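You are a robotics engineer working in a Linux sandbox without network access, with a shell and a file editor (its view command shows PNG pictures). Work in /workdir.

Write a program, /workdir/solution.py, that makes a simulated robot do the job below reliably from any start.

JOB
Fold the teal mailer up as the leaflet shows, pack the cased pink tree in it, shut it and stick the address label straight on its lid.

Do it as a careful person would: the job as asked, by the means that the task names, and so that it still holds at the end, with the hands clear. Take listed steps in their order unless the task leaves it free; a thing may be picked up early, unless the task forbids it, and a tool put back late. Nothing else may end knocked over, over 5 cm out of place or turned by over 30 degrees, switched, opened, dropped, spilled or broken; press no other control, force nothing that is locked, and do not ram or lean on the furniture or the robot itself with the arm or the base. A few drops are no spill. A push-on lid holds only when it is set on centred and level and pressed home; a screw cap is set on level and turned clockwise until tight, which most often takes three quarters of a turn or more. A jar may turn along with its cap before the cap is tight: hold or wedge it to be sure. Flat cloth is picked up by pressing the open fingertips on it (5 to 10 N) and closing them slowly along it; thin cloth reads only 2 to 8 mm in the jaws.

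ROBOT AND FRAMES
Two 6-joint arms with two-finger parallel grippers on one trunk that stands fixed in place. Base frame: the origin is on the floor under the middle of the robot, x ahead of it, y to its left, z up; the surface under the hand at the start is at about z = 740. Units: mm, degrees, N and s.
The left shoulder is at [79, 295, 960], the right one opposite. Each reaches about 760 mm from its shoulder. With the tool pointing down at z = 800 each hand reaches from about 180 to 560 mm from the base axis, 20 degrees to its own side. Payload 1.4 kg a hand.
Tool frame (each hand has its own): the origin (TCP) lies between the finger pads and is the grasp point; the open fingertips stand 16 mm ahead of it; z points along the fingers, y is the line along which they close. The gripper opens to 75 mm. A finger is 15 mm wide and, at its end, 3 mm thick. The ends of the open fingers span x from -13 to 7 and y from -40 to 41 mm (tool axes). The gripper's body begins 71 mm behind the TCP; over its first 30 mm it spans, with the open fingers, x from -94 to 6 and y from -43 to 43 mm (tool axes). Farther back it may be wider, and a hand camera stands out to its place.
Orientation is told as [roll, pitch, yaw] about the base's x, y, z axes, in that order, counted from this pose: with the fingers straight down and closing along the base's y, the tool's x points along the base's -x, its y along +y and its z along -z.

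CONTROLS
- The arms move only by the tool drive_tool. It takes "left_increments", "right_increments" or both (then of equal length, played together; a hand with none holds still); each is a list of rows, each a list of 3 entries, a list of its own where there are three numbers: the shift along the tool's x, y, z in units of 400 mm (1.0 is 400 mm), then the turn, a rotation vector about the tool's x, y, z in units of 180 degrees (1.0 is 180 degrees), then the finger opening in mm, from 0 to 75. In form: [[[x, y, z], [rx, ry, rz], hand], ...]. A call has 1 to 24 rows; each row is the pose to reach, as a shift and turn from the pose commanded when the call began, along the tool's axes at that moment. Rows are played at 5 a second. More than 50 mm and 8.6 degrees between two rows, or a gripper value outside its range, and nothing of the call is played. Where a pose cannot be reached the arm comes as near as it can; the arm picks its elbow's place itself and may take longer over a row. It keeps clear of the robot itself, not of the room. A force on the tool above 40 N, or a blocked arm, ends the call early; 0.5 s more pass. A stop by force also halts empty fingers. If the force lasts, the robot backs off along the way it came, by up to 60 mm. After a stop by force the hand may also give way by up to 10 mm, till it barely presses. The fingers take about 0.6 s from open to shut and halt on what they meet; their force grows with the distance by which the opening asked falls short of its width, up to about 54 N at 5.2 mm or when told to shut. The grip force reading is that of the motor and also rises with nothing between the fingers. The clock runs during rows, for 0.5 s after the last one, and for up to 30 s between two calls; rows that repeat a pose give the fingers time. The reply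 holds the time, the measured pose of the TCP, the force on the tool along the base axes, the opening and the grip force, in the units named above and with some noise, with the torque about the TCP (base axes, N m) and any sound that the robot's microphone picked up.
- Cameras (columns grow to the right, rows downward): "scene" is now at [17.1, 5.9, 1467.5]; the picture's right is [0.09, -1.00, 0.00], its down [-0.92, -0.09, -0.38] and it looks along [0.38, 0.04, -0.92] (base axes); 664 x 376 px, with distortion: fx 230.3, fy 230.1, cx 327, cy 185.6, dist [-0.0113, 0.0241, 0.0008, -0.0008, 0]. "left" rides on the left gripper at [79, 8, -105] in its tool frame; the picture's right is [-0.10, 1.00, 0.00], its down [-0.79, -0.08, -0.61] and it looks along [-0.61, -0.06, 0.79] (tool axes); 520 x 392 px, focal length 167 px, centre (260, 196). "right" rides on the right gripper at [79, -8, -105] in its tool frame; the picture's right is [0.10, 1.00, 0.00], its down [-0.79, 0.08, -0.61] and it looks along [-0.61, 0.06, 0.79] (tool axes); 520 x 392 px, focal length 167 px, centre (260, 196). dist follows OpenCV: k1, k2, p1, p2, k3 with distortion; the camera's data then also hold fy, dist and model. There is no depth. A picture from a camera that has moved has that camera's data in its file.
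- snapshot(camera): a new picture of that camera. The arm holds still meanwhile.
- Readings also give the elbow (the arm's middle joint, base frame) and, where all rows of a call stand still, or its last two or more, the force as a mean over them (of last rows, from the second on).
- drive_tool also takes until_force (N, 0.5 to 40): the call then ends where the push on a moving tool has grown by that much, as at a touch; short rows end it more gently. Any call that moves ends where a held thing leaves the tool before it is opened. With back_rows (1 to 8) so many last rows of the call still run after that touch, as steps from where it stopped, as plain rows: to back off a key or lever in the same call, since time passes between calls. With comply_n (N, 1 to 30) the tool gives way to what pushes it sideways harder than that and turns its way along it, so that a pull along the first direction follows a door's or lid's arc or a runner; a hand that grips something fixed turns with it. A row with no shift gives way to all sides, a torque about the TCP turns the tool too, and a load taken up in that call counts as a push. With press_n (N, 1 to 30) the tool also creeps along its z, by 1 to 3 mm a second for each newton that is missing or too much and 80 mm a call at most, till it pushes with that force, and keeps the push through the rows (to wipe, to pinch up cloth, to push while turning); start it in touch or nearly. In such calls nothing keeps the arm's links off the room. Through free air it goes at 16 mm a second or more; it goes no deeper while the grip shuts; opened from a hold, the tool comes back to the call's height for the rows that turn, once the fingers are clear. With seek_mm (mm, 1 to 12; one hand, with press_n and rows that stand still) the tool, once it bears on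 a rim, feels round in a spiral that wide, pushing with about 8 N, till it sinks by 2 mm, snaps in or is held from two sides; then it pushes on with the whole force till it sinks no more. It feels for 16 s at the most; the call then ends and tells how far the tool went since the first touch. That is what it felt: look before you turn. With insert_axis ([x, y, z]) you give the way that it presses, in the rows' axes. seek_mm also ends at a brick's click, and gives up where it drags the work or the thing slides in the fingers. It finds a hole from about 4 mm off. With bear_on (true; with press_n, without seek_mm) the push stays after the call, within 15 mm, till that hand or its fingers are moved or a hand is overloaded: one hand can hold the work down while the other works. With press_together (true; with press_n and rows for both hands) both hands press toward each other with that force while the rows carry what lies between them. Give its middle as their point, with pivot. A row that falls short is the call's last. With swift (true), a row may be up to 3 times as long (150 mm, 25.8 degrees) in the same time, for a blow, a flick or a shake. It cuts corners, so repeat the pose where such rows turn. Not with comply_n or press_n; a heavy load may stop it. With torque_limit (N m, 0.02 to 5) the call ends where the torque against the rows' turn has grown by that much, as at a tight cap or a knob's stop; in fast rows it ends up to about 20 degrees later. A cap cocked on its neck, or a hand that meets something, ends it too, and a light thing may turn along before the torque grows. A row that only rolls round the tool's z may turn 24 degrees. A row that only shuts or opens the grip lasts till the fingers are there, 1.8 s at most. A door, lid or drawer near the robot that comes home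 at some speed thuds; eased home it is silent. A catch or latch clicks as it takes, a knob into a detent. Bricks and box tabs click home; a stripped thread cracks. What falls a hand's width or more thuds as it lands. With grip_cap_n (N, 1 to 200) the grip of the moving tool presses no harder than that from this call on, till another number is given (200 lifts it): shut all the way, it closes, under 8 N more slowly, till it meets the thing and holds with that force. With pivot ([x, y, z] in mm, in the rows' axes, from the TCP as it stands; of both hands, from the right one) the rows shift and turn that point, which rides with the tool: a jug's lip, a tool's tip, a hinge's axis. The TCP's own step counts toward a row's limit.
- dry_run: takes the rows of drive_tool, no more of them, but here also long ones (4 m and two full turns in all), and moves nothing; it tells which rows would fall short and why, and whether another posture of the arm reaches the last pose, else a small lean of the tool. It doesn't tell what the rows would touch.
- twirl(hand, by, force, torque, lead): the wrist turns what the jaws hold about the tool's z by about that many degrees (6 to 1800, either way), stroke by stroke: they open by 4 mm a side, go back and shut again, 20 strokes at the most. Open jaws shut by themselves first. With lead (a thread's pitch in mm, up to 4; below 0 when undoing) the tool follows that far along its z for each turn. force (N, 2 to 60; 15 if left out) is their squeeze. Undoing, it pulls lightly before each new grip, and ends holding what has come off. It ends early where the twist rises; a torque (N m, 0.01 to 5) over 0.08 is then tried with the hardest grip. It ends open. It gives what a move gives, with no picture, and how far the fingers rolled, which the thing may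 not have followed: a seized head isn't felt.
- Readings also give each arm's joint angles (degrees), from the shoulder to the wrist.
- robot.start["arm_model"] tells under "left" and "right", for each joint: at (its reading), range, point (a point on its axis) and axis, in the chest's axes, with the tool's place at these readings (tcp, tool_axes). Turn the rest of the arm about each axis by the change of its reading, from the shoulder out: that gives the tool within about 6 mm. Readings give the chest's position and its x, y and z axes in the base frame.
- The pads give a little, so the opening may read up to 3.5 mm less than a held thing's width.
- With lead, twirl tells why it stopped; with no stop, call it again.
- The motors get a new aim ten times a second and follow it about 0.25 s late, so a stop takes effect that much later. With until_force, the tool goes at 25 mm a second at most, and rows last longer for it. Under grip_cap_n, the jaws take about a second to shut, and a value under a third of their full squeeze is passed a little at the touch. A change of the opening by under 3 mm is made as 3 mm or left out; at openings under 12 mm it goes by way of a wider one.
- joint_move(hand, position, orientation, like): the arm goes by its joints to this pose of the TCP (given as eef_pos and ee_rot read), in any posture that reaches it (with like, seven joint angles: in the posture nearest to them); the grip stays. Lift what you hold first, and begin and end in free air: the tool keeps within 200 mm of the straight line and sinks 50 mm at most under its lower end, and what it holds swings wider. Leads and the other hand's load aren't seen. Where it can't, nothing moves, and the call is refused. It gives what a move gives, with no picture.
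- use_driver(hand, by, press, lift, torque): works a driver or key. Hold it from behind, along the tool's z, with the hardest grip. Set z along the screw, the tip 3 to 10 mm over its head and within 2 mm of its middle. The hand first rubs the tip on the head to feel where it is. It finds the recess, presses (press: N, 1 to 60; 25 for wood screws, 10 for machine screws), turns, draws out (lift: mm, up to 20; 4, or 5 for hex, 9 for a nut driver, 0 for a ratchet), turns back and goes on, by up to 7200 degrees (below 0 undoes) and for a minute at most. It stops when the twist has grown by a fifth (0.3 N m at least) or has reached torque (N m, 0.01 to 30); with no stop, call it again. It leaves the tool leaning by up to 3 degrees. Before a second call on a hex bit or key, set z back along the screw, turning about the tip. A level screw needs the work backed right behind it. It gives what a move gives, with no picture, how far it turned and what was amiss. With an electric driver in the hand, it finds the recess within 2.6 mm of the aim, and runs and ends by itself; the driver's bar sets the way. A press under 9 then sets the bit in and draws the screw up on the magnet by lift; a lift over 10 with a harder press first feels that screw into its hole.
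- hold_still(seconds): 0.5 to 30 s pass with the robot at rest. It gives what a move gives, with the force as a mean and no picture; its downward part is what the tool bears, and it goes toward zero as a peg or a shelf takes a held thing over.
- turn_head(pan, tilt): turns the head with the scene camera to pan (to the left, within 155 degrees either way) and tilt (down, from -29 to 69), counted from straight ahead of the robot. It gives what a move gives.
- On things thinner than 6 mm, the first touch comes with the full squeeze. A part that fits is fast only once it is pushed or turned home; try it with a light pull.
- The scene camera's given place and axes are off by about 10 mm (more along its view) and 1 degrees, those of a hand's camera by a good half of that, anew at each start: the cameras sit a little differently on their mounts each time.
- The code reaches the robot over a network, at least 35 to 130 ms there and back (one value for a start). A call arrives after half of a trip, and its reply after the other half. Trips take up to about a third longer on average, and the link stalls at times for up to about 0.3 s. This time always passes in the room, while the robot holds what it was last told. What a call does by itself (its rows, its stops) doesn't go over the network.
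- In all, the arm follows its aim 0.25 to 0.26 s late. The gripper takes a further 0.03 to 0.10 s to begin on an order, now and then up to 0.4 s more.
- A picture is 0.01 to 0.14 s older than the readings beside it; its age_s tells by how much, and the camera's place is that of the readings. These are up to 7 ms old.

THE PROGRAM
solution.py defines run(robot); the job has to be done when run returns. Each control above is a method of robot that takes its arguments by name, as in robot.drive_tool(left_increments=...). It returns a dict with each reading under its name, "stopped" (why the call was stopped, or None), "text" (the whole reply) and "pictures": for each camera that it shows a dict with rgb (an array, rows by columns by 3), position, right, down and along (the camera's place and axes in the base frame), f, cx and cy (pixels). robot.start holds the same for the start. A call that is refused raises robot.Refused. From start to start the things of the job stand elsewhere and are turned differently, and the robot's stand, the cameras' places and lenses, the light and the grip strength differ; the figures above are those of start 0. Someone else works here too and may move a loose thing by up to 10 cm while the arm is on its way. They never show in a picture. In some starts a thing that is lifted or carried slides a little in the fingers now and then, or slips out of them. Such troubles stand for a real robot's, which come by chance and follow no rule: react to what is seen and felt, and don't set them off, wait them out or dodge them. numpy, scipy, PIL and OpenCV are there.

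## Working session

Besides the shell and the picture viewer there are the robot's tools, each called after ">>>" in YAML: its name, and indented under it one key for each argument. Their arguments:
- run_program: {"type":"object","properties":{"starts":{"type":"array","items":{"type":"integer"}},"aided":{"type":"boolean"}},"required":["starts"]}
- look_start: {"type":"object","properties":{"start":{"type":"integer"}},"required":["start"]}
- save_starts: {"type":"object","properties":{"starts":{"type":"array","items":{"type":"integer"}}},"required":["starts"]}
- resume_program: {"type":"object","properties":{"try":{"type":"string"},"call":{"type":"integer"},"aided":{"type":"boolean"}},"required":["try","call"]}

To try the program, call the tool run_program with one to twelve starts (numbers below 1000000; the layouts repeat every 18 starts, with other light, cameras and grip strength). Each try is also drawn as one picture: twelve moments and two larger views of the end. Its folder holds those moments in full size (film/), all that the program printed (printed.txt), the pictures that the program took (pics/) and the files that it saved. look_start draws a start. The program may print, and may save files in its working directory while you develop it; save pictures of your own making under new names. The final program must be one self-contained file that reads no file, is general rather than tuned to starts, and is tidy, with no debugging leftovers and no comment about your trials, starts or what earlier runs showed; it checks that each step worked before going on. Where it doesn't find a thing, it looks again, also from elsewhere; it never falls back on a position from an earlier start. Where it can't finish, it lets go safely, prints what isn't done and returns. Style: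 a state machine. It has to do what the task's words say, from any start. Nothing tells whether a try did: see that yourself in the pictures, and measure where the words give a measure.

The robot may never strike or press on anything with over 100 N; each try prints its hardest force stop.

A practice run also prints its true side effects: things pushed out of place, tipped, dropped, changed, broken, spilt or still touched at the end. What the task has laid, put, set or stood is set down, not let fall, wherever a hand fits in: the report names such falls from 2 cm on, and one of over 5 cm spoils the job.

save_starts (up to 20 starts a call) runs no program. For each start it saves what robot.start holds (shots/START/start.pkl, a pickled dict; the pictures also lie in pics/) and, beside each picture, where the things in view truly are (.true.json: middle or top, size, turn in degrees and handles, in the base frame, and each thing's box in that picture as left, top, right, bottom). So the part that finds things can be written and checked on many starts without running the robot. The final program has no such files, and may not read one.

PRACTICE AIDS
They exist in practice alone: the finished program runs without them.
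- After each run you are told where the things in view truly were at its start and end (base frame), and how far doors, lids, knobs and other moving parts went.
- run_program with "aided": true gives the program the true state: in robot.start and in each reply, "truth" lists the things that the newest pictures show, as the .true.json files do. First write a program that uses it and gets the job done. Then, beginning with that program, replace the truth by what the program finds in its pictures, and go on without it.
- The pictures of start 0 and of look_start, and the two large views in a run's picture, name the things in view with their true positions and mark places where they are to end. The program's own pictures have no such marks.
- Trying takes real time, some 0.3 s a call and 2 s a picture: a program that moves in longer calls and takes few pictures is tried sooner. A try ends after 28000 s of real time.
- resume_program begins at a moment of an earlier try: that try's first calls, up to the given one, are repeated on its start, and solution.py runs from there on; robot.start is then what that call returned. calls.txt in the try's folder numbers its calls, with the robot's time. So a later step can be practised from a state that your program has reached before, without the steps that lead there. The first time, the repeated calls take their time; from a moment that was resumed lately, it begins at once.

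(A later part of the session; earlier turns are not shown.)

```bash
cd /workdir; wc -l src/*; cat src/l_job.py
```

```text
      0 src/__pycache__
    224 src/a_geom.py
    102 src/b_mailer.py
    301 src/c_sight.py
    103 src/d_belief.py
    188 src/dd_room.py
    349 src/e_body.py
    198 src/f_plan.py
    292 src/g_paths.py
    324 src/h_hands.py
      7 src/head.txt
    104 src/i_case.py
    187 src/j_mover.py
     80 src/k_label.py
    307 src/l_job.py
   2766 total
from collections import Counter
from functools import partial
from k_label import *

# ---------------------------------------------------------------------------
# The state machine
# ---------------------------------------------------------------------------

SHUT = {'lid': 90.5, 'back': 90.5, 'tuck': 89, 'left wing': 89, 'right wing': 89}


def on_side(side, angles):
    """Crease angles that are written for the left side, by their names on this one."""
    return {PANELS[SAME_SIDE[side][INDEX[name]]].name: angle for name, angle in angles.items()}


class State:
    """A state's work tells whether it has succeeded; then the next state follows. Otherwise the machine stays,
    or goes back to do the states named in `redo` once more, until the state's tries are used up."""

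    def __init__(self, name, work, tries=3, redo=(), optional=False):
        self.name, self.work, self.tries, self.redo, self.optional = name, work, tries, redo, optional


class Fold(State):
    """A hand acts along a path until the first crease of those that it leaves bent has come far enough
    (with `watched`, the sum of so many). Firm creases stay as they are from then on."""

    def __init__(self, name, makers, act, leaves, enough, side=None, holds=(), any_hand=False, watched=1, firm=False,
                 **more):
        super().__init__(name, self.fold, **more)
        self.makers, self.act, self.leaves, self.enough = makers, act, leaves, enough
        self.sides, self.holds, self.any_hand = [side] if side else list(SIDE), holds, any_hand
        self.watched, self.firm = watched, firm

    def outcome(self, side=None):
        return on_side(side or self.sides[0], self.leaves)

    def reached(self, folds):
        return sum(folds[INDEX[name]] for name in list(self.outcome())[:self.watched]) >= self.enough

    def options(self, folds):
        paths = [(side, make(folds[SAME_SIDE[side]])) for side in self.sides for make in self.makers]
        return [Option(hand, side, path, folds, self.holds) for side, path in paths if path
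                for hand in (SIDE if self.any_hand else [side])]

    def fold(self, job):
        belief = job.belief
        if self.reached(belief.folds) and self.name not in job.redo:
            return True
        job.redo.discard(self.name)
        plan = job.arrange(lambda: self.options(belief.folds), job.outlook())
        hoped = self.outcome(plan.side)
        before = {name: belief.fold(name) for name in hoped}
        bends = plan.path.folds.max(0)[SAME_SIDE[plan.side]]
        sprung = {name: max(before[name], rest_angle(bends[INDEX[name]])) for name in hoped}
        if not self.firm:
            crease = PANELS[SAME_SIDE[plan.side][plan.path.crease]].name
            hoped[crease] = min(hoped[crease], sprung[crease])
        job.doubts = [before, {name: (before[name] + hoped[name]) / 2 for name in hoped}, sprung, hoped]
        if plan.holder:
            job.hold(plan.holder)
        try:
            felt = self.act(job, plan)
        except Trouble:
            job.shunned.append(plan.local[1])
            raise
        for name, angle in (sprung if felt is False else hoped).items():
            belief.expect_fold(name, angle, 1 if felt else 6)
        belief.expect_box(job.drift(plan.holder) @ belief.box if plan.holder else None, 2, 1.2)
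        guesses = [] if felt else job.doubts[:3] + job.doubts[3:] * (felt is False)
        job.look(plan.hand, guesses=guesses)
        if plan.holder:
            with suppress(Trouble):
                job.park(plan.hand)
            job.leave(plan.holder)
        if self.firm and felt is not False and self.reached(belief.folds):
            guesses = []
            for name, angle in hoped.items():
                belief.lock_fold(name, angle)
        job.review(guesses)
        job.doubts = []
        return self.reached(belief.folds)


class Job(Labeller):
    def __init__(self, robot):
        super().__init__(robot)
        self.index, self.failures, self.doubts, self.redo = 0, Counter(), [], set()

    def run(self):
        while self.index < len(STATES):
            state = STATES[self.index]
            try:
                worked = state.work(self)
            except Trouble as trouble:
                print(f'{state.name}: {trouble}')
                worked = False
                self.recover()
            self.failures[state.name] += not worked
            spent = self.failures[state.name] >= state.tries
            if worked or spent and state.optional:
                self.index, self.shunned = self.index + 1, []
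            elif spent:
                print('Not done:', '; '.join(state.name for state in STATES[self.index:]))
                return
            elif state.redo:
                self.index, self.redo = [state.name for state in STATES].index(state.redo[0]), set(state.redo)
        print('The mailer is folded, packed, shut and labelled.')

    def recover(self):
        """Let go, first with the hand that presses less, and see how things stand."""
        for hand in sorted(SIDE, key=lambda hand: -self.arms[hand].force[2]):
            self.back_off(hand)
            with suppress(Trouble):
                self.park(hand)
        self.belief.expect_box(None, 6, 4)
        with suppress(Trouble):
            self.review(self.doubts)
        self.doubts = []

    def outlook(self):
        """The options of the next few folds, for the creases as they will then stand."""
        folds = self.belief.folds
        for i, state in enumerate(STATES[self.index:self.index + 6]):
            if isinstance(state, Fold) and not state.reached(folds):
                if i:
                    yield state.options(folds)
                folds = creased(folds, **state.outcome())

    def mount_cameras(self):
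        """Find where the hands' cameras sit."""
        for hand, s in SIDE.items():
            arm, best = self.arms[hand], 0
            for y, pitch in ((250, -45), (150, -25), (330, -10)):
                if best < 0.8:
                    self.travel(hand, posed((420, s * y, 1020), pitch=pitch))
                    shots = []
                    for gap in (0, 40, 75):
                        self.grip(hand, gap)
                        shots.append((self.snapshot(hand), arm.opening))
                    mount, share = fit_mount(arm.given_mount, shots)
                    if share > best:
                        arm.mount, best = mount, share
            self.park(hand)
            if best < 0.5:
                return False
        return True

    def survey(self):
        """Find the mailer, and look at it from many sides, which shows how the arms truly stand."""
        view, camera = self.overview()
        self.room = Room(view, camera)
        self.belief.expect_box(find_mailer(view, camera, self.belief.folds, self.both_arms()), 8, 4)
        if not self.look(views={'scene': view}).good:
            return False
        middle = apply(self.belief.box, (30, 0, 0))
        for hand, s in SIDE.items():
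            for x, y, z, yaw, pitch, roll in ((20, 60, 150, -20, -10, 0), (-20, 60, 110, -80, -15, 20),
                                              (0, 30, 100, -80, -15, -25), (20, 40, 90, 30, -10, -20),
                                              (30, 0, 80, -20, -30, 25), (-40, 90, 90, -120, 0, 0)):
                poses = posed(middle + (x, s * y, z) + grid((0, 50, 100), (0, s * 70), (0, 40)), s * yaw, pitch, s * roll)
                q = self.belief.joints(hand, poses)
                fine = (joint_margin(q) > 5) & (self.clearance(hand, q, 75).min(-1) > 15)
                if fine.any():
                    self.travel(hand, poses[fine.argmax()], 75)
                    self.look(hand)
            self.park(hand)
        self.review()
        self.room = Room(*self.overview())
        for name in FINDERS:
            if getattr(self.room, name) is None:
                self.seek(name)
        return self.room.tree is not None and self.room.feeder is not None

    def clear_table(self):
        """Set the case aside, if that makes room for the work."""
        if self.room.tree is None and not self.seek('tree'):
            return False
        places = self.lay_bys()
        for place in places[self.remoteness(places) > self.remoteness(self.room.tree) + 50][:200:5]:
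            if self.case_plan(place):
                self.move_case(place)
                self.review()
                break
        return True

    def seat_side(self, side):
        """A side that has closed without a click is pressed home."""
        if not self.belief.locked[INDEX[f'{side} inner']]:
            plan = self.arrange(lambda: [Option(hand, side, side_press(self.folds(side)), self.belief.folds)
                                         for hand in SIDE])
            if self.press_home(plan):
                for name, angle in on_side(side, CLOSED_SIDE).items():
                    self.belief.lock_fold(name, angle)
            self.belief.expect_box(None, 2, 1)
            self.review()
        return self.belief.locked[INDEX[f'{side} inner']]

    def packed(self):
        view, camera = self.overview()
        near = spot(self.belief.box @ PACKED) + grid(*2 * [np.arange(-24, 25, 8)], (-10, 0, 10, 170, 180, 190))
        return TREE_IN_MAILER.find(Tints(view), camera, near) is not None

    def pack(self):
        if not self.packed():
            if not self.seek('tree'):
                return False
            path = partial(case_path, target=PACKED)
            self.arrange(lambda: self.deliveries('tree', path, 2, self.belief.folds), self.outlook())
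            self.move_case(self.belief.box @ PACKED)
            self.belief.expect_box(None, 2, 1)
            self.review()
        self.room.tree = None
        return self.packed()

    def line_up(self):
        """Once it is shut the mailer cannot be steered, so it has to lie well for the label too."""
        def jobs():
            shut = creased(self.belief.folds, **SHUT)
            return STATES[self.index + 1].options(self.belief.folds), self.deliveries('feeder', label_path, 3, shut)

        def fine():
            return all(self.cast(options, self.belief.box, -0.5) for options in jobs())

        if not fine():
            first, second = jobs()
            self.bring(self.best_spot(first, [second]))
        return fine()

    def label_on_lid(self):
        view, camera = self.overview()
        near = spot(self.belief.box @ STUCK) + grid(*2 * [np.arange(-32, 33, 8)], np.arange(-20, 21, 10))
        return LABEL_ON_LID.find(Tints(view), camera, near) is not None

    def label(self):
        if not self.label_on_lid():
            seen = self.see_label()
            if seen is None:
                self.seek('feeder')
                return False
            self.room.feeder = seen
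            plan = self.errand('feeder', label_path)
            if plan is None:
                raise Trouble('no hand can bring the label')
            self.take_label(plan)
            self.lay_label(plan)
        return self.label_on_lid()

    def smooth(self):
        folds = self.belief.folds
        plan = self.cast([Option(hand, 'left', dab_path(folds), folds) for hand in SIDE], self.belief.box, -2)
        if plan is None:
            return False
        self.dab(plan)
        self.review()
        return self.label_on_lid()


def back_rolls(last):
    """A maker for rolls of the back wall up to an angle, while that is a gain."""
    return lambda folds: back_roll(folds, last) if rest_angle(last) > folds[INDEX['back']] + 12 else None


ANY_HOLD = [partial(fingertip_hold, gap=gap) for gap in (64, 44, 0)] + [front_hold]
FIRM_HOLD = [partial(fingertip_hold, gap=gap, press=20) for gap in (44, 0)]
CLOSED_SIDE = {'left inner': 100, 'left top': 80, 'left outer': 89.6, 'left front ear': 89.5, 'left back ear': 89.5,
               'front': 89, 'back': 85.5}
STATES = [
    State('find where the cameras sit', Job.mount_cameras, tries=2),
    State('survey the table', Job.survey),
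    State('make room', Job.clear_table, optional=True),
    *[Fold(f'lift the {side} edge', [side_pinch], Job.pinch, {'left inner': 24}, 14, side, tries=5) for side in SIDE],
    Fold('crease the front wall', [front_pinch], Job.pinch, {'front': 40}, 31, holds=ANY_HOLD, tries=6),
    Fold('raise the front wall', [front_roll], Job.roll, {'front': 79}, 66, tries=4),
    Fold('crease the back wall', [back_pinch], Job.pinch, {'back': 12}, 8, holds=ANY_HOLD, tries=5),
    Fold('raise the back wall', [back_rolls(last) for last in (138, 120, 100)], partial(Job.roll, stiffness=3.4),
         {'back': 74, 'lid': 3, 'left wing': 5}, 62, holds=ANY_HOLD, tries=5),
    Fold('set the back wall', [partial(back_poke, along=y) for y in (0, 35)],
         partial(Job.poke, stiffness=2.5, weight=15),
         {'back': 86, 'left back ear': -12, 'right back ear': -12}, 79, holds=FIRM_HOLD, optional=True),
    *[Fold(f'fold in the {side} {wall} ear', [partial(ear_poke, wall=wall)], partial(Job.poke, stiffness=1.7),
           {f'left {wall} ear': 79}, 66, side, ANY_HOLD, tries=4) for side in SIDE for wall in ('back', 'front')],
    Fold('straighten the back wall', [partial(back_poke, along=y, last=97) for y in (35, 70)],
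         partial(Job.poke, stiffness=2.5),
         {'back': 86}, 84, holds=ANY_HOLD[::-1], tries=1, optional=True),
    *[state for side in SIDE for state in (
        Fold(f'crease the top of the {side} side', [top_roll], Job.roll_top,
             {'left top': 52, 'left inner': 20, 'left outer': 24}, 54, side, [front_hold], watched=2, tries=4),
        Fold(f'close the {side} side', [side_close], Job.close_side, CLOSED_SIDE, 92, side, [front_hold], firm=True,
             tries=4),
        State(f'press the {side} side home', partial(Job.seat_side, side=side), redo=[f'close the {side} side'],
              optional=True))],
    State('pack the tree', Job.pack, tries=5),
    Fold('bend the tuck flap', [tuck_poke], partial(Job.poke, stiffness=3.5), {'tuck': 70}, 52, holds=[wing_hold],
         firm=True, tries=4),
    *[Fold(f'bend the {side} wing', [wing_poke], partial(Job.poke, stiffness=3), {'left wing': 87}, 76, side,
           [tuck_hold], firm=True, tries=5) for side in SIDE],
    State('line the mailer up', Job.line_up, optional=True),
    Fold('shut the lid', [lid_close], Job.close_lid, SHUT, 82, firm=True, tries=4,
         redo=['bend the left wing', 'bend the right wing']),
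    State('lay the label on the lid', Job.label),
    State('press the label down', Job.smooth)]


def run(robot):
    Job(robot).run()wc: src/__pycache__: Is a directory
```

```bash
cd /workdir; cat src/a_geom.py src/b_mailer.py src/d_belief.py
```

```text
import numpy as np
from scipy.spatial.transform import Rotation

# ---------------------------------------------------------------------------
# Poses: 4 x 4 matrices in mm and degrees; every function takes stacks of them
# ---------------------------------------------------------------------------

TABLE = 740.0
DOWN = np.diag([-1.0, 1.0, -1.0, 1.0])


def vec(*parts):
    return np.stack(np.broadcast_arrays(*parts), -1).astype(float)


def norm(v):
    return np.linalg.norm(v, axis=-1)


def unit(v):
    return v / np.maximum(norm(v), 1e-9)[..., None]


def sind(a):
    return np.sin(np.radians(a))


def cosd(a):
    return np.cos(np.radians(a))


def atand(y, x):
    return np.degrees(np.arctan2(y, x))


def wrap(a, period=360):
    return (a + period / 2) % period - period / 2


def shift(*p):
    p = np.asarray(p[0], float) if len(p) == 1 else vec(*p)
    M = np.tile(np.eye(4), p.shape[:-1] + (1, 1))
    M[..., :3, 3] = p
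    return M


def spin(*v):
    """Turn by a rotation vector."""
    v = np.asarray(v[0], float) if len(v) == 1 else vec(*v)
    M = shift(0 * v)
    if v.size:
        M[..., :3, :3] = Rotation.from_rotvec(np.radians(v).reshape(-1, 3)).as_matrix().reshape(v.shape + (3,))
    return M


def turn_about(axis, angle):
    """Turn about x, y or z (0, 1 or 2)."""
    M, i, j = np.zeros(np.shape(angle) + (4, 4)), (axis + 1) % 3, (axis + 2) % 3
    M[..., 3, 3] = M[..., axis, axis] = 1
    M[..., i, i] = M[..., j, j] = cosd(angle)
    M[..., j, i] = sind(angle)
    M[..., i, j] = -M[..., j, i]
    return M


def rotvec(M):
    v = Rotation.from_matrix(M[..., :3, :3].reshape(-1, 3, 3)).as_rotvec(degrees=True)
    return v.reshape(M.shape[:-2] + (3,))


def nudge(d, about=(0, 0, 0)):
    """Shift by d[:3] and turn by d[3:6] about a point."""
    return shift(d[..., :3] + about) @ spin(d[..., 3:6]) @ shift(-np.asarray(about, float))


def inv(M):
    return np.linalg.inv(M)


def apply(M, p):
    return np.einsum('...ij,...j->...i', M[..., :3, :3], np.asarray(p, float)) + M[..., :3, 3]


def carry(M, points):
    """Every point by every pose."""
    return points @ np.swapaxes(M[..., :3, :3], -1, -2) + M[..., None, :3, 3]


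def beyond(planes, points):
    """How far points lie outside the convex body that these planes bound."""
    return (planes[:, :3] @ points.reshape(-1, 3).T + planes[:, 3:]).max(0).reshape(points.shape[:-1])


def blend(A, B, t):
    t = np.asarray(t, float)[..., None]
    return shift(t * (B[:3, 3] - A[:3, 3])) @ A @ spin(t * rotvec(inv(A) @ B))


def on_table(x, y, yaw):
    return shift(x, y, TABLE) @ spin(0, 0, yaw)


def spot(M):
    """x, y and yaw of a pose."""
    return vec(M[..., 0, 3], M[..., 1, 3], atand(M[..., 1, 0], M[..., 0, 0]))


# ---------------------------------------------------------------------------
# The arms
# ---------------------------------------------------------------------------

SIDE = {'left': 1, 'right': -1}
HAND = {1: 'left', -1: 'right'}
OTHER = {'left': 'right', 'right': 'left'}
Q_MIN = np.array([-148, -88, 2, -88, 2, -118.0])
Q_MAX = np.array([173, 118, 175, 88, 178, 118.0])
STIFFNESS = np.array([75, 75, 77, 10.5, 10.8, 10.5])     # N m / rad of the motors
FLEX = np.array([0, 0.05, 0.06, 0.15, 0.3, 0.1])        # degrees / N m behind the encoders
FRICTION = np.array([0.08, 0.25, 0.18, 0.1, 0.12, 0.1])  # degrees that a joint trails
MASSES = [(1.2, (0, 0, 140)), (1.0, (130, 0, 50)), (0.45, (20, 0, -50)), (0.4, (0, 0, -30)),
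          (0.55, (-35, 0, -75))]
UPPER_ARM, FOREARM, FOREARM_RISE = 264.0, np.hypot(245, 60), atand(60, 245)
WRIST_CENTRE = np.array([-44, 0, -166.3])


def shoulder(hand):
    return np.array([60, 300 * SIDE[hand], 960.0])


def links(hand, q):
    """Frames of the upper arm, the forearm, the two wrist links and the tool."""
    s, q = SIDE[hand], np.moveaxis(q, -1, 0)
    upper = shift(shoulder(hand)) @ turn_about(2, -s * q[0]) @ shift(20, 0, 0) @ turn_about(1, q[1])
    fore = upper @ shift(0, 0, UPPER_ARM) @ turn_about(1, q[2] - 90)
    wrist = fore @ shift(245, 0, 60) @ turn_about(1, q[3] - 90)
    yoke = wrist @ shift(0, 0, -74) @ turn_about(0, s * (q[4] - 90))
    return upper, fore, wrist, yoke, yoke @ turn_about(2, s * q[5]) @ (DOWN @ shift(-WRIST_CENTRE))


def forward(hand, q):
    return links(hand, q)[-1]


def inverse(hand, M):
    """Joint angles for a tool pose; far outside their range where there are none."""
    w = apply(M, WRIST_CENTRE) - shoulder(hand)
    heading = atand(w[..., 1], w[..., 0])
    R = turn_about(2, -heading) @ M @ DOWN
    pitch, twist = atand(R[..., 0, 2], R[..., 2, 2]), atand(R[..., 1, 0], R[..., 1, 1])
    roll = -np.degrees(np.arcsin(np.clip(R[..., 1, 2], -1, 1)))
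    out, up = norm(w[..., :2]) - 20 + 74 * sind(pitch), w[..., 2] + 74 * cosd(pitch)
    span = np.hypot(out, up)
    k = (UPPER_ARM ** 2 + span ** 2 - FOREARM ** 2) / (2 * UPPER_ARM * span)
    lift = atand(out, up) - np.degrees(np.arccos(np.clip(k, -1, 1)))
    droop = FOREARM_RISE - atand(up - UPPER_ARM * cosd(lift), out - UPPER_ARM * sind(lift))
    elbow = droop - lift + 90 - 500 * np.maximum(k - 1, 0)
    s = SIDE[hand]
    return vec(-s * heading, lift, elbow, pitch - droop + 90, 90 + s * roll, s * twist)


def joint_margin(q):
    """Degrees to the nearest joint limit; a stretched elbow counts as one."""
    stretch = (q[..., 2] - FOREARM_RISE - 12) / 2
    return np.minimum(np.minimum(q - Q_MIN, Q_MAX - q).min(-1), stretch)


def joint_axes(hand, F):
    """Direction of each joint's axis and a point on it, from the links' frames."""
    s = SIDE[hand]
    return list(zip([np.array([0, 0, -s]), F[0][..., :3, 1], F[1][..., :3, 1], F[2][..., :3, 1],
                     s * F[3][..., :3, 0], s * F[3][..., :3, 2]],
                    [shoulder(hand)] + [F[i][..., :3, 3] for i in (0, 1, 2, 3, 3)]))


def levers(hand, q, point):
    """Metres that a point moves per radian of each joint."""
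    return np.stack([np.cross(axis, point - origin) / 1000 for axis, origin in joint_axes(hand, links(hand, q))], -2)


def weight_torque(hand, q):
    F = links(hand, q)
    weights = [(9.81e-3 * mass, apply(M, centre)) for M, (mass, centre) in zip(F, MASSES)]
    arms = [(axis, sum(w * (p - origin) for w, p in weights[max(i - 1, 0):]))
            for i, (axis, origin) in enumerate(joint_axes(hand, F))]
    return vec(*[axis[..., 0] * arm[..., 1] - axis[..., 1] * arm[..., 0] for axis, arm in arms])


# Points of the tool: the middle of the shut fingertips, their corner on the camera's side, and the pads' middle.
TIP, HEEL, PAD = np.array([-1, 0, 16.0]), np.array([5, 0, 16.0]), np.array([-5, 0, 0.0])


def posed(point, yaw=0, pitch=0, roll=0, at=TIP):
    """Tool pose with its point `at` on `point`. Unturned, the fingers point down and close along y
    with the camera toward -x; pitch leans the hand toward +x and roll toward -y."""
    return shift(point) @ spin(0, 0, yaw) @ spin(roll, 0, 0) @ spin(0, pitch, 0) @ DOWN @ shift(-at)


FINGER_BALLS = np.array([(x, y, z, r) for z, y, r, xs in (
    (13, 0, 3.5, (3, -5)), (5, 0, 4.5, (2, -7, -14)), (-6, 1, 6, (1, -10, -21)),
    (-19, 3, 8, (0, -14, -27)), (-34, 6, 10, (-2, -20, -37)), (-52, 11, 13, (-4, -24, -44, -64)))
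    for x in xs], float)
BODY_BALLS = np.array(
    [(x, y, -74, 15) for x in (-6, -31, -56, -81) for y in (-31, -10, 10, 31)]
    + [(-82, 0, -93, 17)] + [(-44, 0, z, 33) for z in (-105, -135, -165)]
    + [(x, 0, -113, 13) for x in (0, 20, 40, 60)] + [(86, 0, -114, 25)], float)
ARM_BALLS = [np.array([(0, 0, z, 48) for z in (50, 100, 155, 210, 264)], float),
             np.array([(x, 0, 57, 42) for x in (10, 60, 110, 160, 205)], float),
             np.array([(5, 0, -8, 48), (45, 0, -74, 35), (78, 0, -74, 35)], float)]
FINGERS = 2 * len(FINGER_BALLS)


RADII = np.concatenate([FINGER_BALLS, FINGER_BALLS, BODY_BALLS, *ARM_BALLS])[:, 3]
HAND_BALLS = FINGERS + len(BODY_BALLS)


def hand_balls(M, gap):
    fingers = [carry(M @ shift(0, s * np.asarray(gap) / 2, 0), FINGER_BALLS[:, :3] * (1, s, 1)) for s in (1, -1)]
    return np.concatenate([*fingers, carry(M, BODY_BALLS[:, :3])], -2)


def arm_balls(hand, q, gap):
    """Centres and radii of balls that cover an arm, the fingers first."""
    F = links(hand, q)
    return np.concatenate([hand_balls(F[-1], gap)] + [carry(M, b[:, :3]) for M, b in zip(F, ARM_BALLS)], -2), RADII
import cv2
from a_geom import *

# ---------------------------------------------------------------------------
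# The mailer. Its frame lies on the table under the middle of its bottom, x toward the lid.
# ---------------------------------------------------------------------------

CARD, WALL = 2.6, 60.5   # thickness of the card, height of a finished side


class Panel:
    """A flat piece of card that turns about a crease on its parent; angles count from flat."""

    def __init__(self, name, parent, pivot, axis, outline, holes=()):
        self.name, self.parent = name, parent
        self.pivot, self.axis = np.array([*pivot, CARD / 2]), np.array([*axis, 0.0])
        self.rings = [np.array(ring, float) for ring in (outline, *holes)]
        hull = cv2.convexHull(self.rings[0].astype(np.float32))[:, 0].astype(float)
        step = unit(np.roll(hull, -1, 0) - hull)
        normal = np.c_[step[:, 1], -step[:, 0]]
        self.sides = np.c_[normal, 0 * hull[:, 0], -(normal * hull).sum(1)]
        self.planes = np.vstack([(0, 0, 1, -CARD), (0, 0, -1, 0), self.sides])
        self.corners = np.c_[hull, np.full(len(hull), CARD / 2)]


def cut_blank():
    def both(half):
        return half + [(x, -y) for x, y in half[::-1]]

    def arc(x, y, r, angles):
        return [(x + r * cosd(a), y + r * sind(a)) for a in angles]

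    slots = [[(a * 18.6, b * 78.2), (a * 43.3, b * 78.2), (a * 43.3, b * 82.9), (a * 18.6, b * 82.9)]
             for a in (1, -1) for b in (1, -1)]
    notch, round_end = arc(-116.6, 0, 11, (15, 40, 65, 90)), arc(265.5, 54, 17, (90, 67, 45, 22, 0))
    panels = [
        Panel('bottom', None, (0, 0), (0, 0), both([(-59, 88), (59, 88)]), slots),
        Panel('front', 'bottom', (-59, 0), (0, 1), both(notch + [(-116.6, 84.7), (-59, 84.7)])),
        Panel('back', 'bottom', (59, 0), (0, -1), both([(59, 84.7), (117, 84.7)])),
        Panel('lid', 'back', (117, 0), (0, -1), both([(117, 76.5), (231.5, 76.5)])),
        Panel('tuck', 'lid', (231.5, 0), (0, -1), both([(231.5, 71)] + round_end))]
    ear = [(61.9, 84.7), (61.9, 134), (65.5, 138.1), (98, 138.1), (107.8, 123), (111.8, 112), (114.5, 84.7)]
    wing = [(119, 76.5), (121.7, 87.5), (126.3, 95), (131.5, 100.8), (168, 124.9), (207.6, 124.7), (224.6, 76.5)]
    for side, s in SIDE.items():
        for name, parent, crease, outline in (
                ('front ear', 'front', 84.7, [(-x, y) for x, y in ear]),
                ('back ear', 'back', 84.7, ear),
                ('outer', 'bottom', 88.2, [(-59.2, 88), (-59.2, 145.5), (59.2, 145.5), (59.2, 88)]),
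                ('top', f'{side} outer', 146.1, [(-55.3, 145.5), (-55.3, 152.5), (55.3, 152.5), (55.3, 145.5)]),
                ('inner', f'{side} top', 153, [(-55.3, 152.5), (-52.5, 208.5), (52.5, 208.5), (55.3, 152.5)]),
                ('wing', 'lid', 76.5, wing)):
            panels.append(Panel(f'{side} {name}', parent, (0, s * crease), (s, 0),
                                [(x, s * y) for x, y in outline]))
    return panels


PANELS = cut_blank()
INDEX = {panel.name: i for i, panel in enumerate(PANELS)}
RIDES_ON = np.eye(len(PANELS), dtype=bool)
for _i, _panel in enumerate(PANELS[1:], 1):
    RIDES_ON[_i] |= RIDES_ON[INDEX[_panel.parent]]


def folded(folds):
    """Poses of all panels, each from its place in the flat blank, for these crease angles."""
    own = (shift([p.pivot for p in PANELS]) @ spin(np.array([p.axis for p in PANELS]) * folds[:, None])
           @ shift([-p.pivot for p in PANELS]))
    for i, panel in enumerate(PANELS[1:], 1):
        own[i] = own[INDEX[panel.parent]] @ own[i]
    return own


def card_distance(frames, points, panels=PANELS):
    """Distance from points to each panel, the panels first."""
    result = []
    for panel in panels:
        M = frames[INDEX[panel.name]]
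        local = (points - M[:3, 3]).reshape(-1, 3) @ M[:3, :3]
        beside = beyond(panel.sides, local)
        above = abs(local[..., 2] - CARD / 2) - CARD / 2
        result.append(np.hypot(np.maximum(beside, 0), np.maximum(above, 0)))
    return np.reshape(result, (len(panels), *points.shape[:-1]))


def rim_samples(step=3.0):
    """Points along the rims of the panels, with their outward normals, panels and rings."""
    rows = []
    for i, panel in enumerate(PANELS):
        for r, ring in enumerate(panel.rings):
            ends = np.roll(ring, -1, 0)
            outward = np.sign((ring[:, 0] * ends[:, 1] - ring[:, 1] * ends[:, 0]).sum()) * (-1 if r else 1)
            for a, b in zip(ring, ends):
                length, t = norm(b - a), unit(b - a)
                count = max(1, int((length - 2) / step))
                for d in (np.arange(count) + 0.5) / count * max(length - 2, 0) + min(1, length / 2):
                    rows.append((*(a + t * d), 0, outward * t[1], -outward * t[0], 0, i, r))
    rows = np.array(rows)
    return rows[:, :3], rows[:, 3:6], rows[:, 6].astype(int), rows[:, 7] > 0


RIM, RIM_NORMAL, RIM_PANEL, RIM_IN_SLOT = rim_samples()
RIM_ON_CREASE = (card_distance(folded(np.zeros(len(PANELS))), RIM + 0.9 * RIM_NORMAL) == 0).any(0)
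from c_sight import *

# ---------------------------------------------------------------------------
# What is believed about the arms, the cameras and the mailer: one Kalman filter
# ---------------------------------------------------------------------------

PLATE = np.array([(1, 0, 0, -165), (-1, 0, 0, -80), (0, 1, 0, -410), (0, -1, 0, -410), (0, 0, 1, -852),
                  (0, 0, -1, 785)], float)   # the plate that carries both arms


class Belief:
    JOINTS = {'left': slice(0, 6), 'right': slice(6, 12)}
    SEAT = {'left': slice(12, 18), 'right': slice(18, 24)}
    STAND, SCENE, BOX, FOLDS = slice(24, 30), slice(30, 36), slice(36, 42), slice(42, 42 + len(PANELS))

    def __init__(self):
        sigma = np.r_[2 * [1.5, 1.5, 1.5, 2, 2, 2], 2 * [1.5, 1.5, 1.5, 0.3, 0.3, 0.3], 5, 5, 5, 0.5, 0.7, 0.5,
                      10, 10, 14, 1, 1, 1, 20, 20, 0.1, 0.03, 0.03, 4, np.full(len(PANELS), 0.2)]
        self.x, self.P = np.zeros(len(sigma)), np.diag(sigma ** 2)
        self.x[self.STAND][4] = -0.6
        self.anchor = on_table(0, 0, 0)
        self.locked = np.array([panel.name.endswith(('bottom', 'top')) for panel in PANELS])   # too narrow to be seen

    def seat(self, hand, x):
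        return nudge(x[..., self.STAND], (60, 0, 960)) @ nudge(x[..., self.SEAT[hand]], shoulder(hand))

    def links_at(self, hand, q, load, x=None):
        """The angles that the links truly have at the readings q."""
        x = self.x if x is None else x
        return q + x[..., self.JOINTS[hand]] - FLEX * (weight_torque(hand, q) + load)

    def tool(self, hand, q, load=0, x=None):
        x = self.x if x is None else x
        return self.seat(hand, x) @ forward(hand, self.links_at(hand, q, load, x))

    def joints(self, hand, M):
        """The readings at which the unloaded tool truly has the pose M."""
        q = inverse(hand, inv(self.seat(hand, self.x)) @ M) - self.x[self.JOINTS[hand]]
        return q + FLEX * weight_torque(hand, q)

    def balls(self, hand, q, gap, load=0):
        centres, radii = arm_balls(hand, self.links_at(hand, q, load), gap)
        return carry(self.seat(hand, self.x), centres), radii

    def scene(self, given, x=None):
        return given @ nudge((self.x if x is None else x)[..., self.SCENE])

    def box_at(self, x):
        return nudge(x[..., self.BOX], self.anchor[:3, 3]) @ self.anchor

    @property
    def box(self):
        return self.box_at(self.x)

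    @property
    def folds(self):
        return self.x[self.FOLDS]

    def fold(self, name):
        return self.folds[INDEX[name]]

    def reset(self, index, value, sigma):
        self.x[index], self.P[index, :], self.P[:, index] = value, 0, 0
        self.P[index, index] = np.square(sigma)

    def expect_fold(self, name, angle, sigma):
        self.reset(self.FOLDS.start + INDEX[name], angle, 0.3 if name.endswith('top') else sigma)

    def lock_fold(self, name, angle, sigma=0.5):
        self.expect_fold(name, angle, sigma)
        self.locked[INDEX[name]] = True

    def doubt(self, scale=1.0):
        """Creases that have been bent creep unless they are locked, and the mailer is easily nudged."""
        bent = np.minimum(abs(self.folds), 50)
        bent[INDEX['lid']] = bent[INDEX['back']] / 2
        index = np.r_[self.BOX, self.FOLDS]
        self.P[index, index] += np.square(scale * np.r_[0.15, 0.15, 0, 0, 0, 0.1, (0.1 + bent / 35) * ~self.locked])

    def expect_box(self, pose=None, slide=0.0, turn=0.0, tilt=0.05):
        """The mailer may have moved on the table, to about this pose."""
        self.anchor = on_table(*spot(self.box if pose is None else pose))
        index = self.BOX.start + np.arange(6)
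        self.x[index] = 0
        self.P[index, index] += np.square([slide, slide, 0, 0, 0, turn])
        self.reset(index[2:5], 0, [0.1 + tilt, tilt, tilt])

    def fit(self, sights, balls):
        """Fit the mailer to pictures. A sight is a picture, its camera's pose as a function of the states,
        the doubt that is left in that pose, and which of the balls that hide things ride with the camera."""
        states = self.x + 1e-3 * np.vstack([0 * self.x, np.eye(len(self.x))])
        shots, H, noises = [], [np.eye(len(self.x))[self.FOLDS]], [np.full(len(PANELS), 0.2)]
        for view, camera_at, noise, riding in sights:
            cameras = inv(self.box_at(states)) @ camera_at(states)
            shots.append(Shot(view, cameras[0], apply(inv(self.box), balls[0]), balls[1], riding))
            moves, about = cameras[1:] @ inv(cameras[0]), shots[-1].about
            H.append(1e3 * np.c_[apply(moves, about) - about, rotvec(moves)].T)
            noises.append(noise)
        H = np.vstack(H)
        prior = H @ self.P @ H.T + np.diag(np.concatenate(noises) ** 2)
        fit, gain = Fit(shots, self.folds, prior), self.P @ H.T @ inv(prior)
        fit.x, fit.P = self.x + gain @ fit.change, self.P - gain @ (prior - fit.spread) @ gain.T
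        return fit
```

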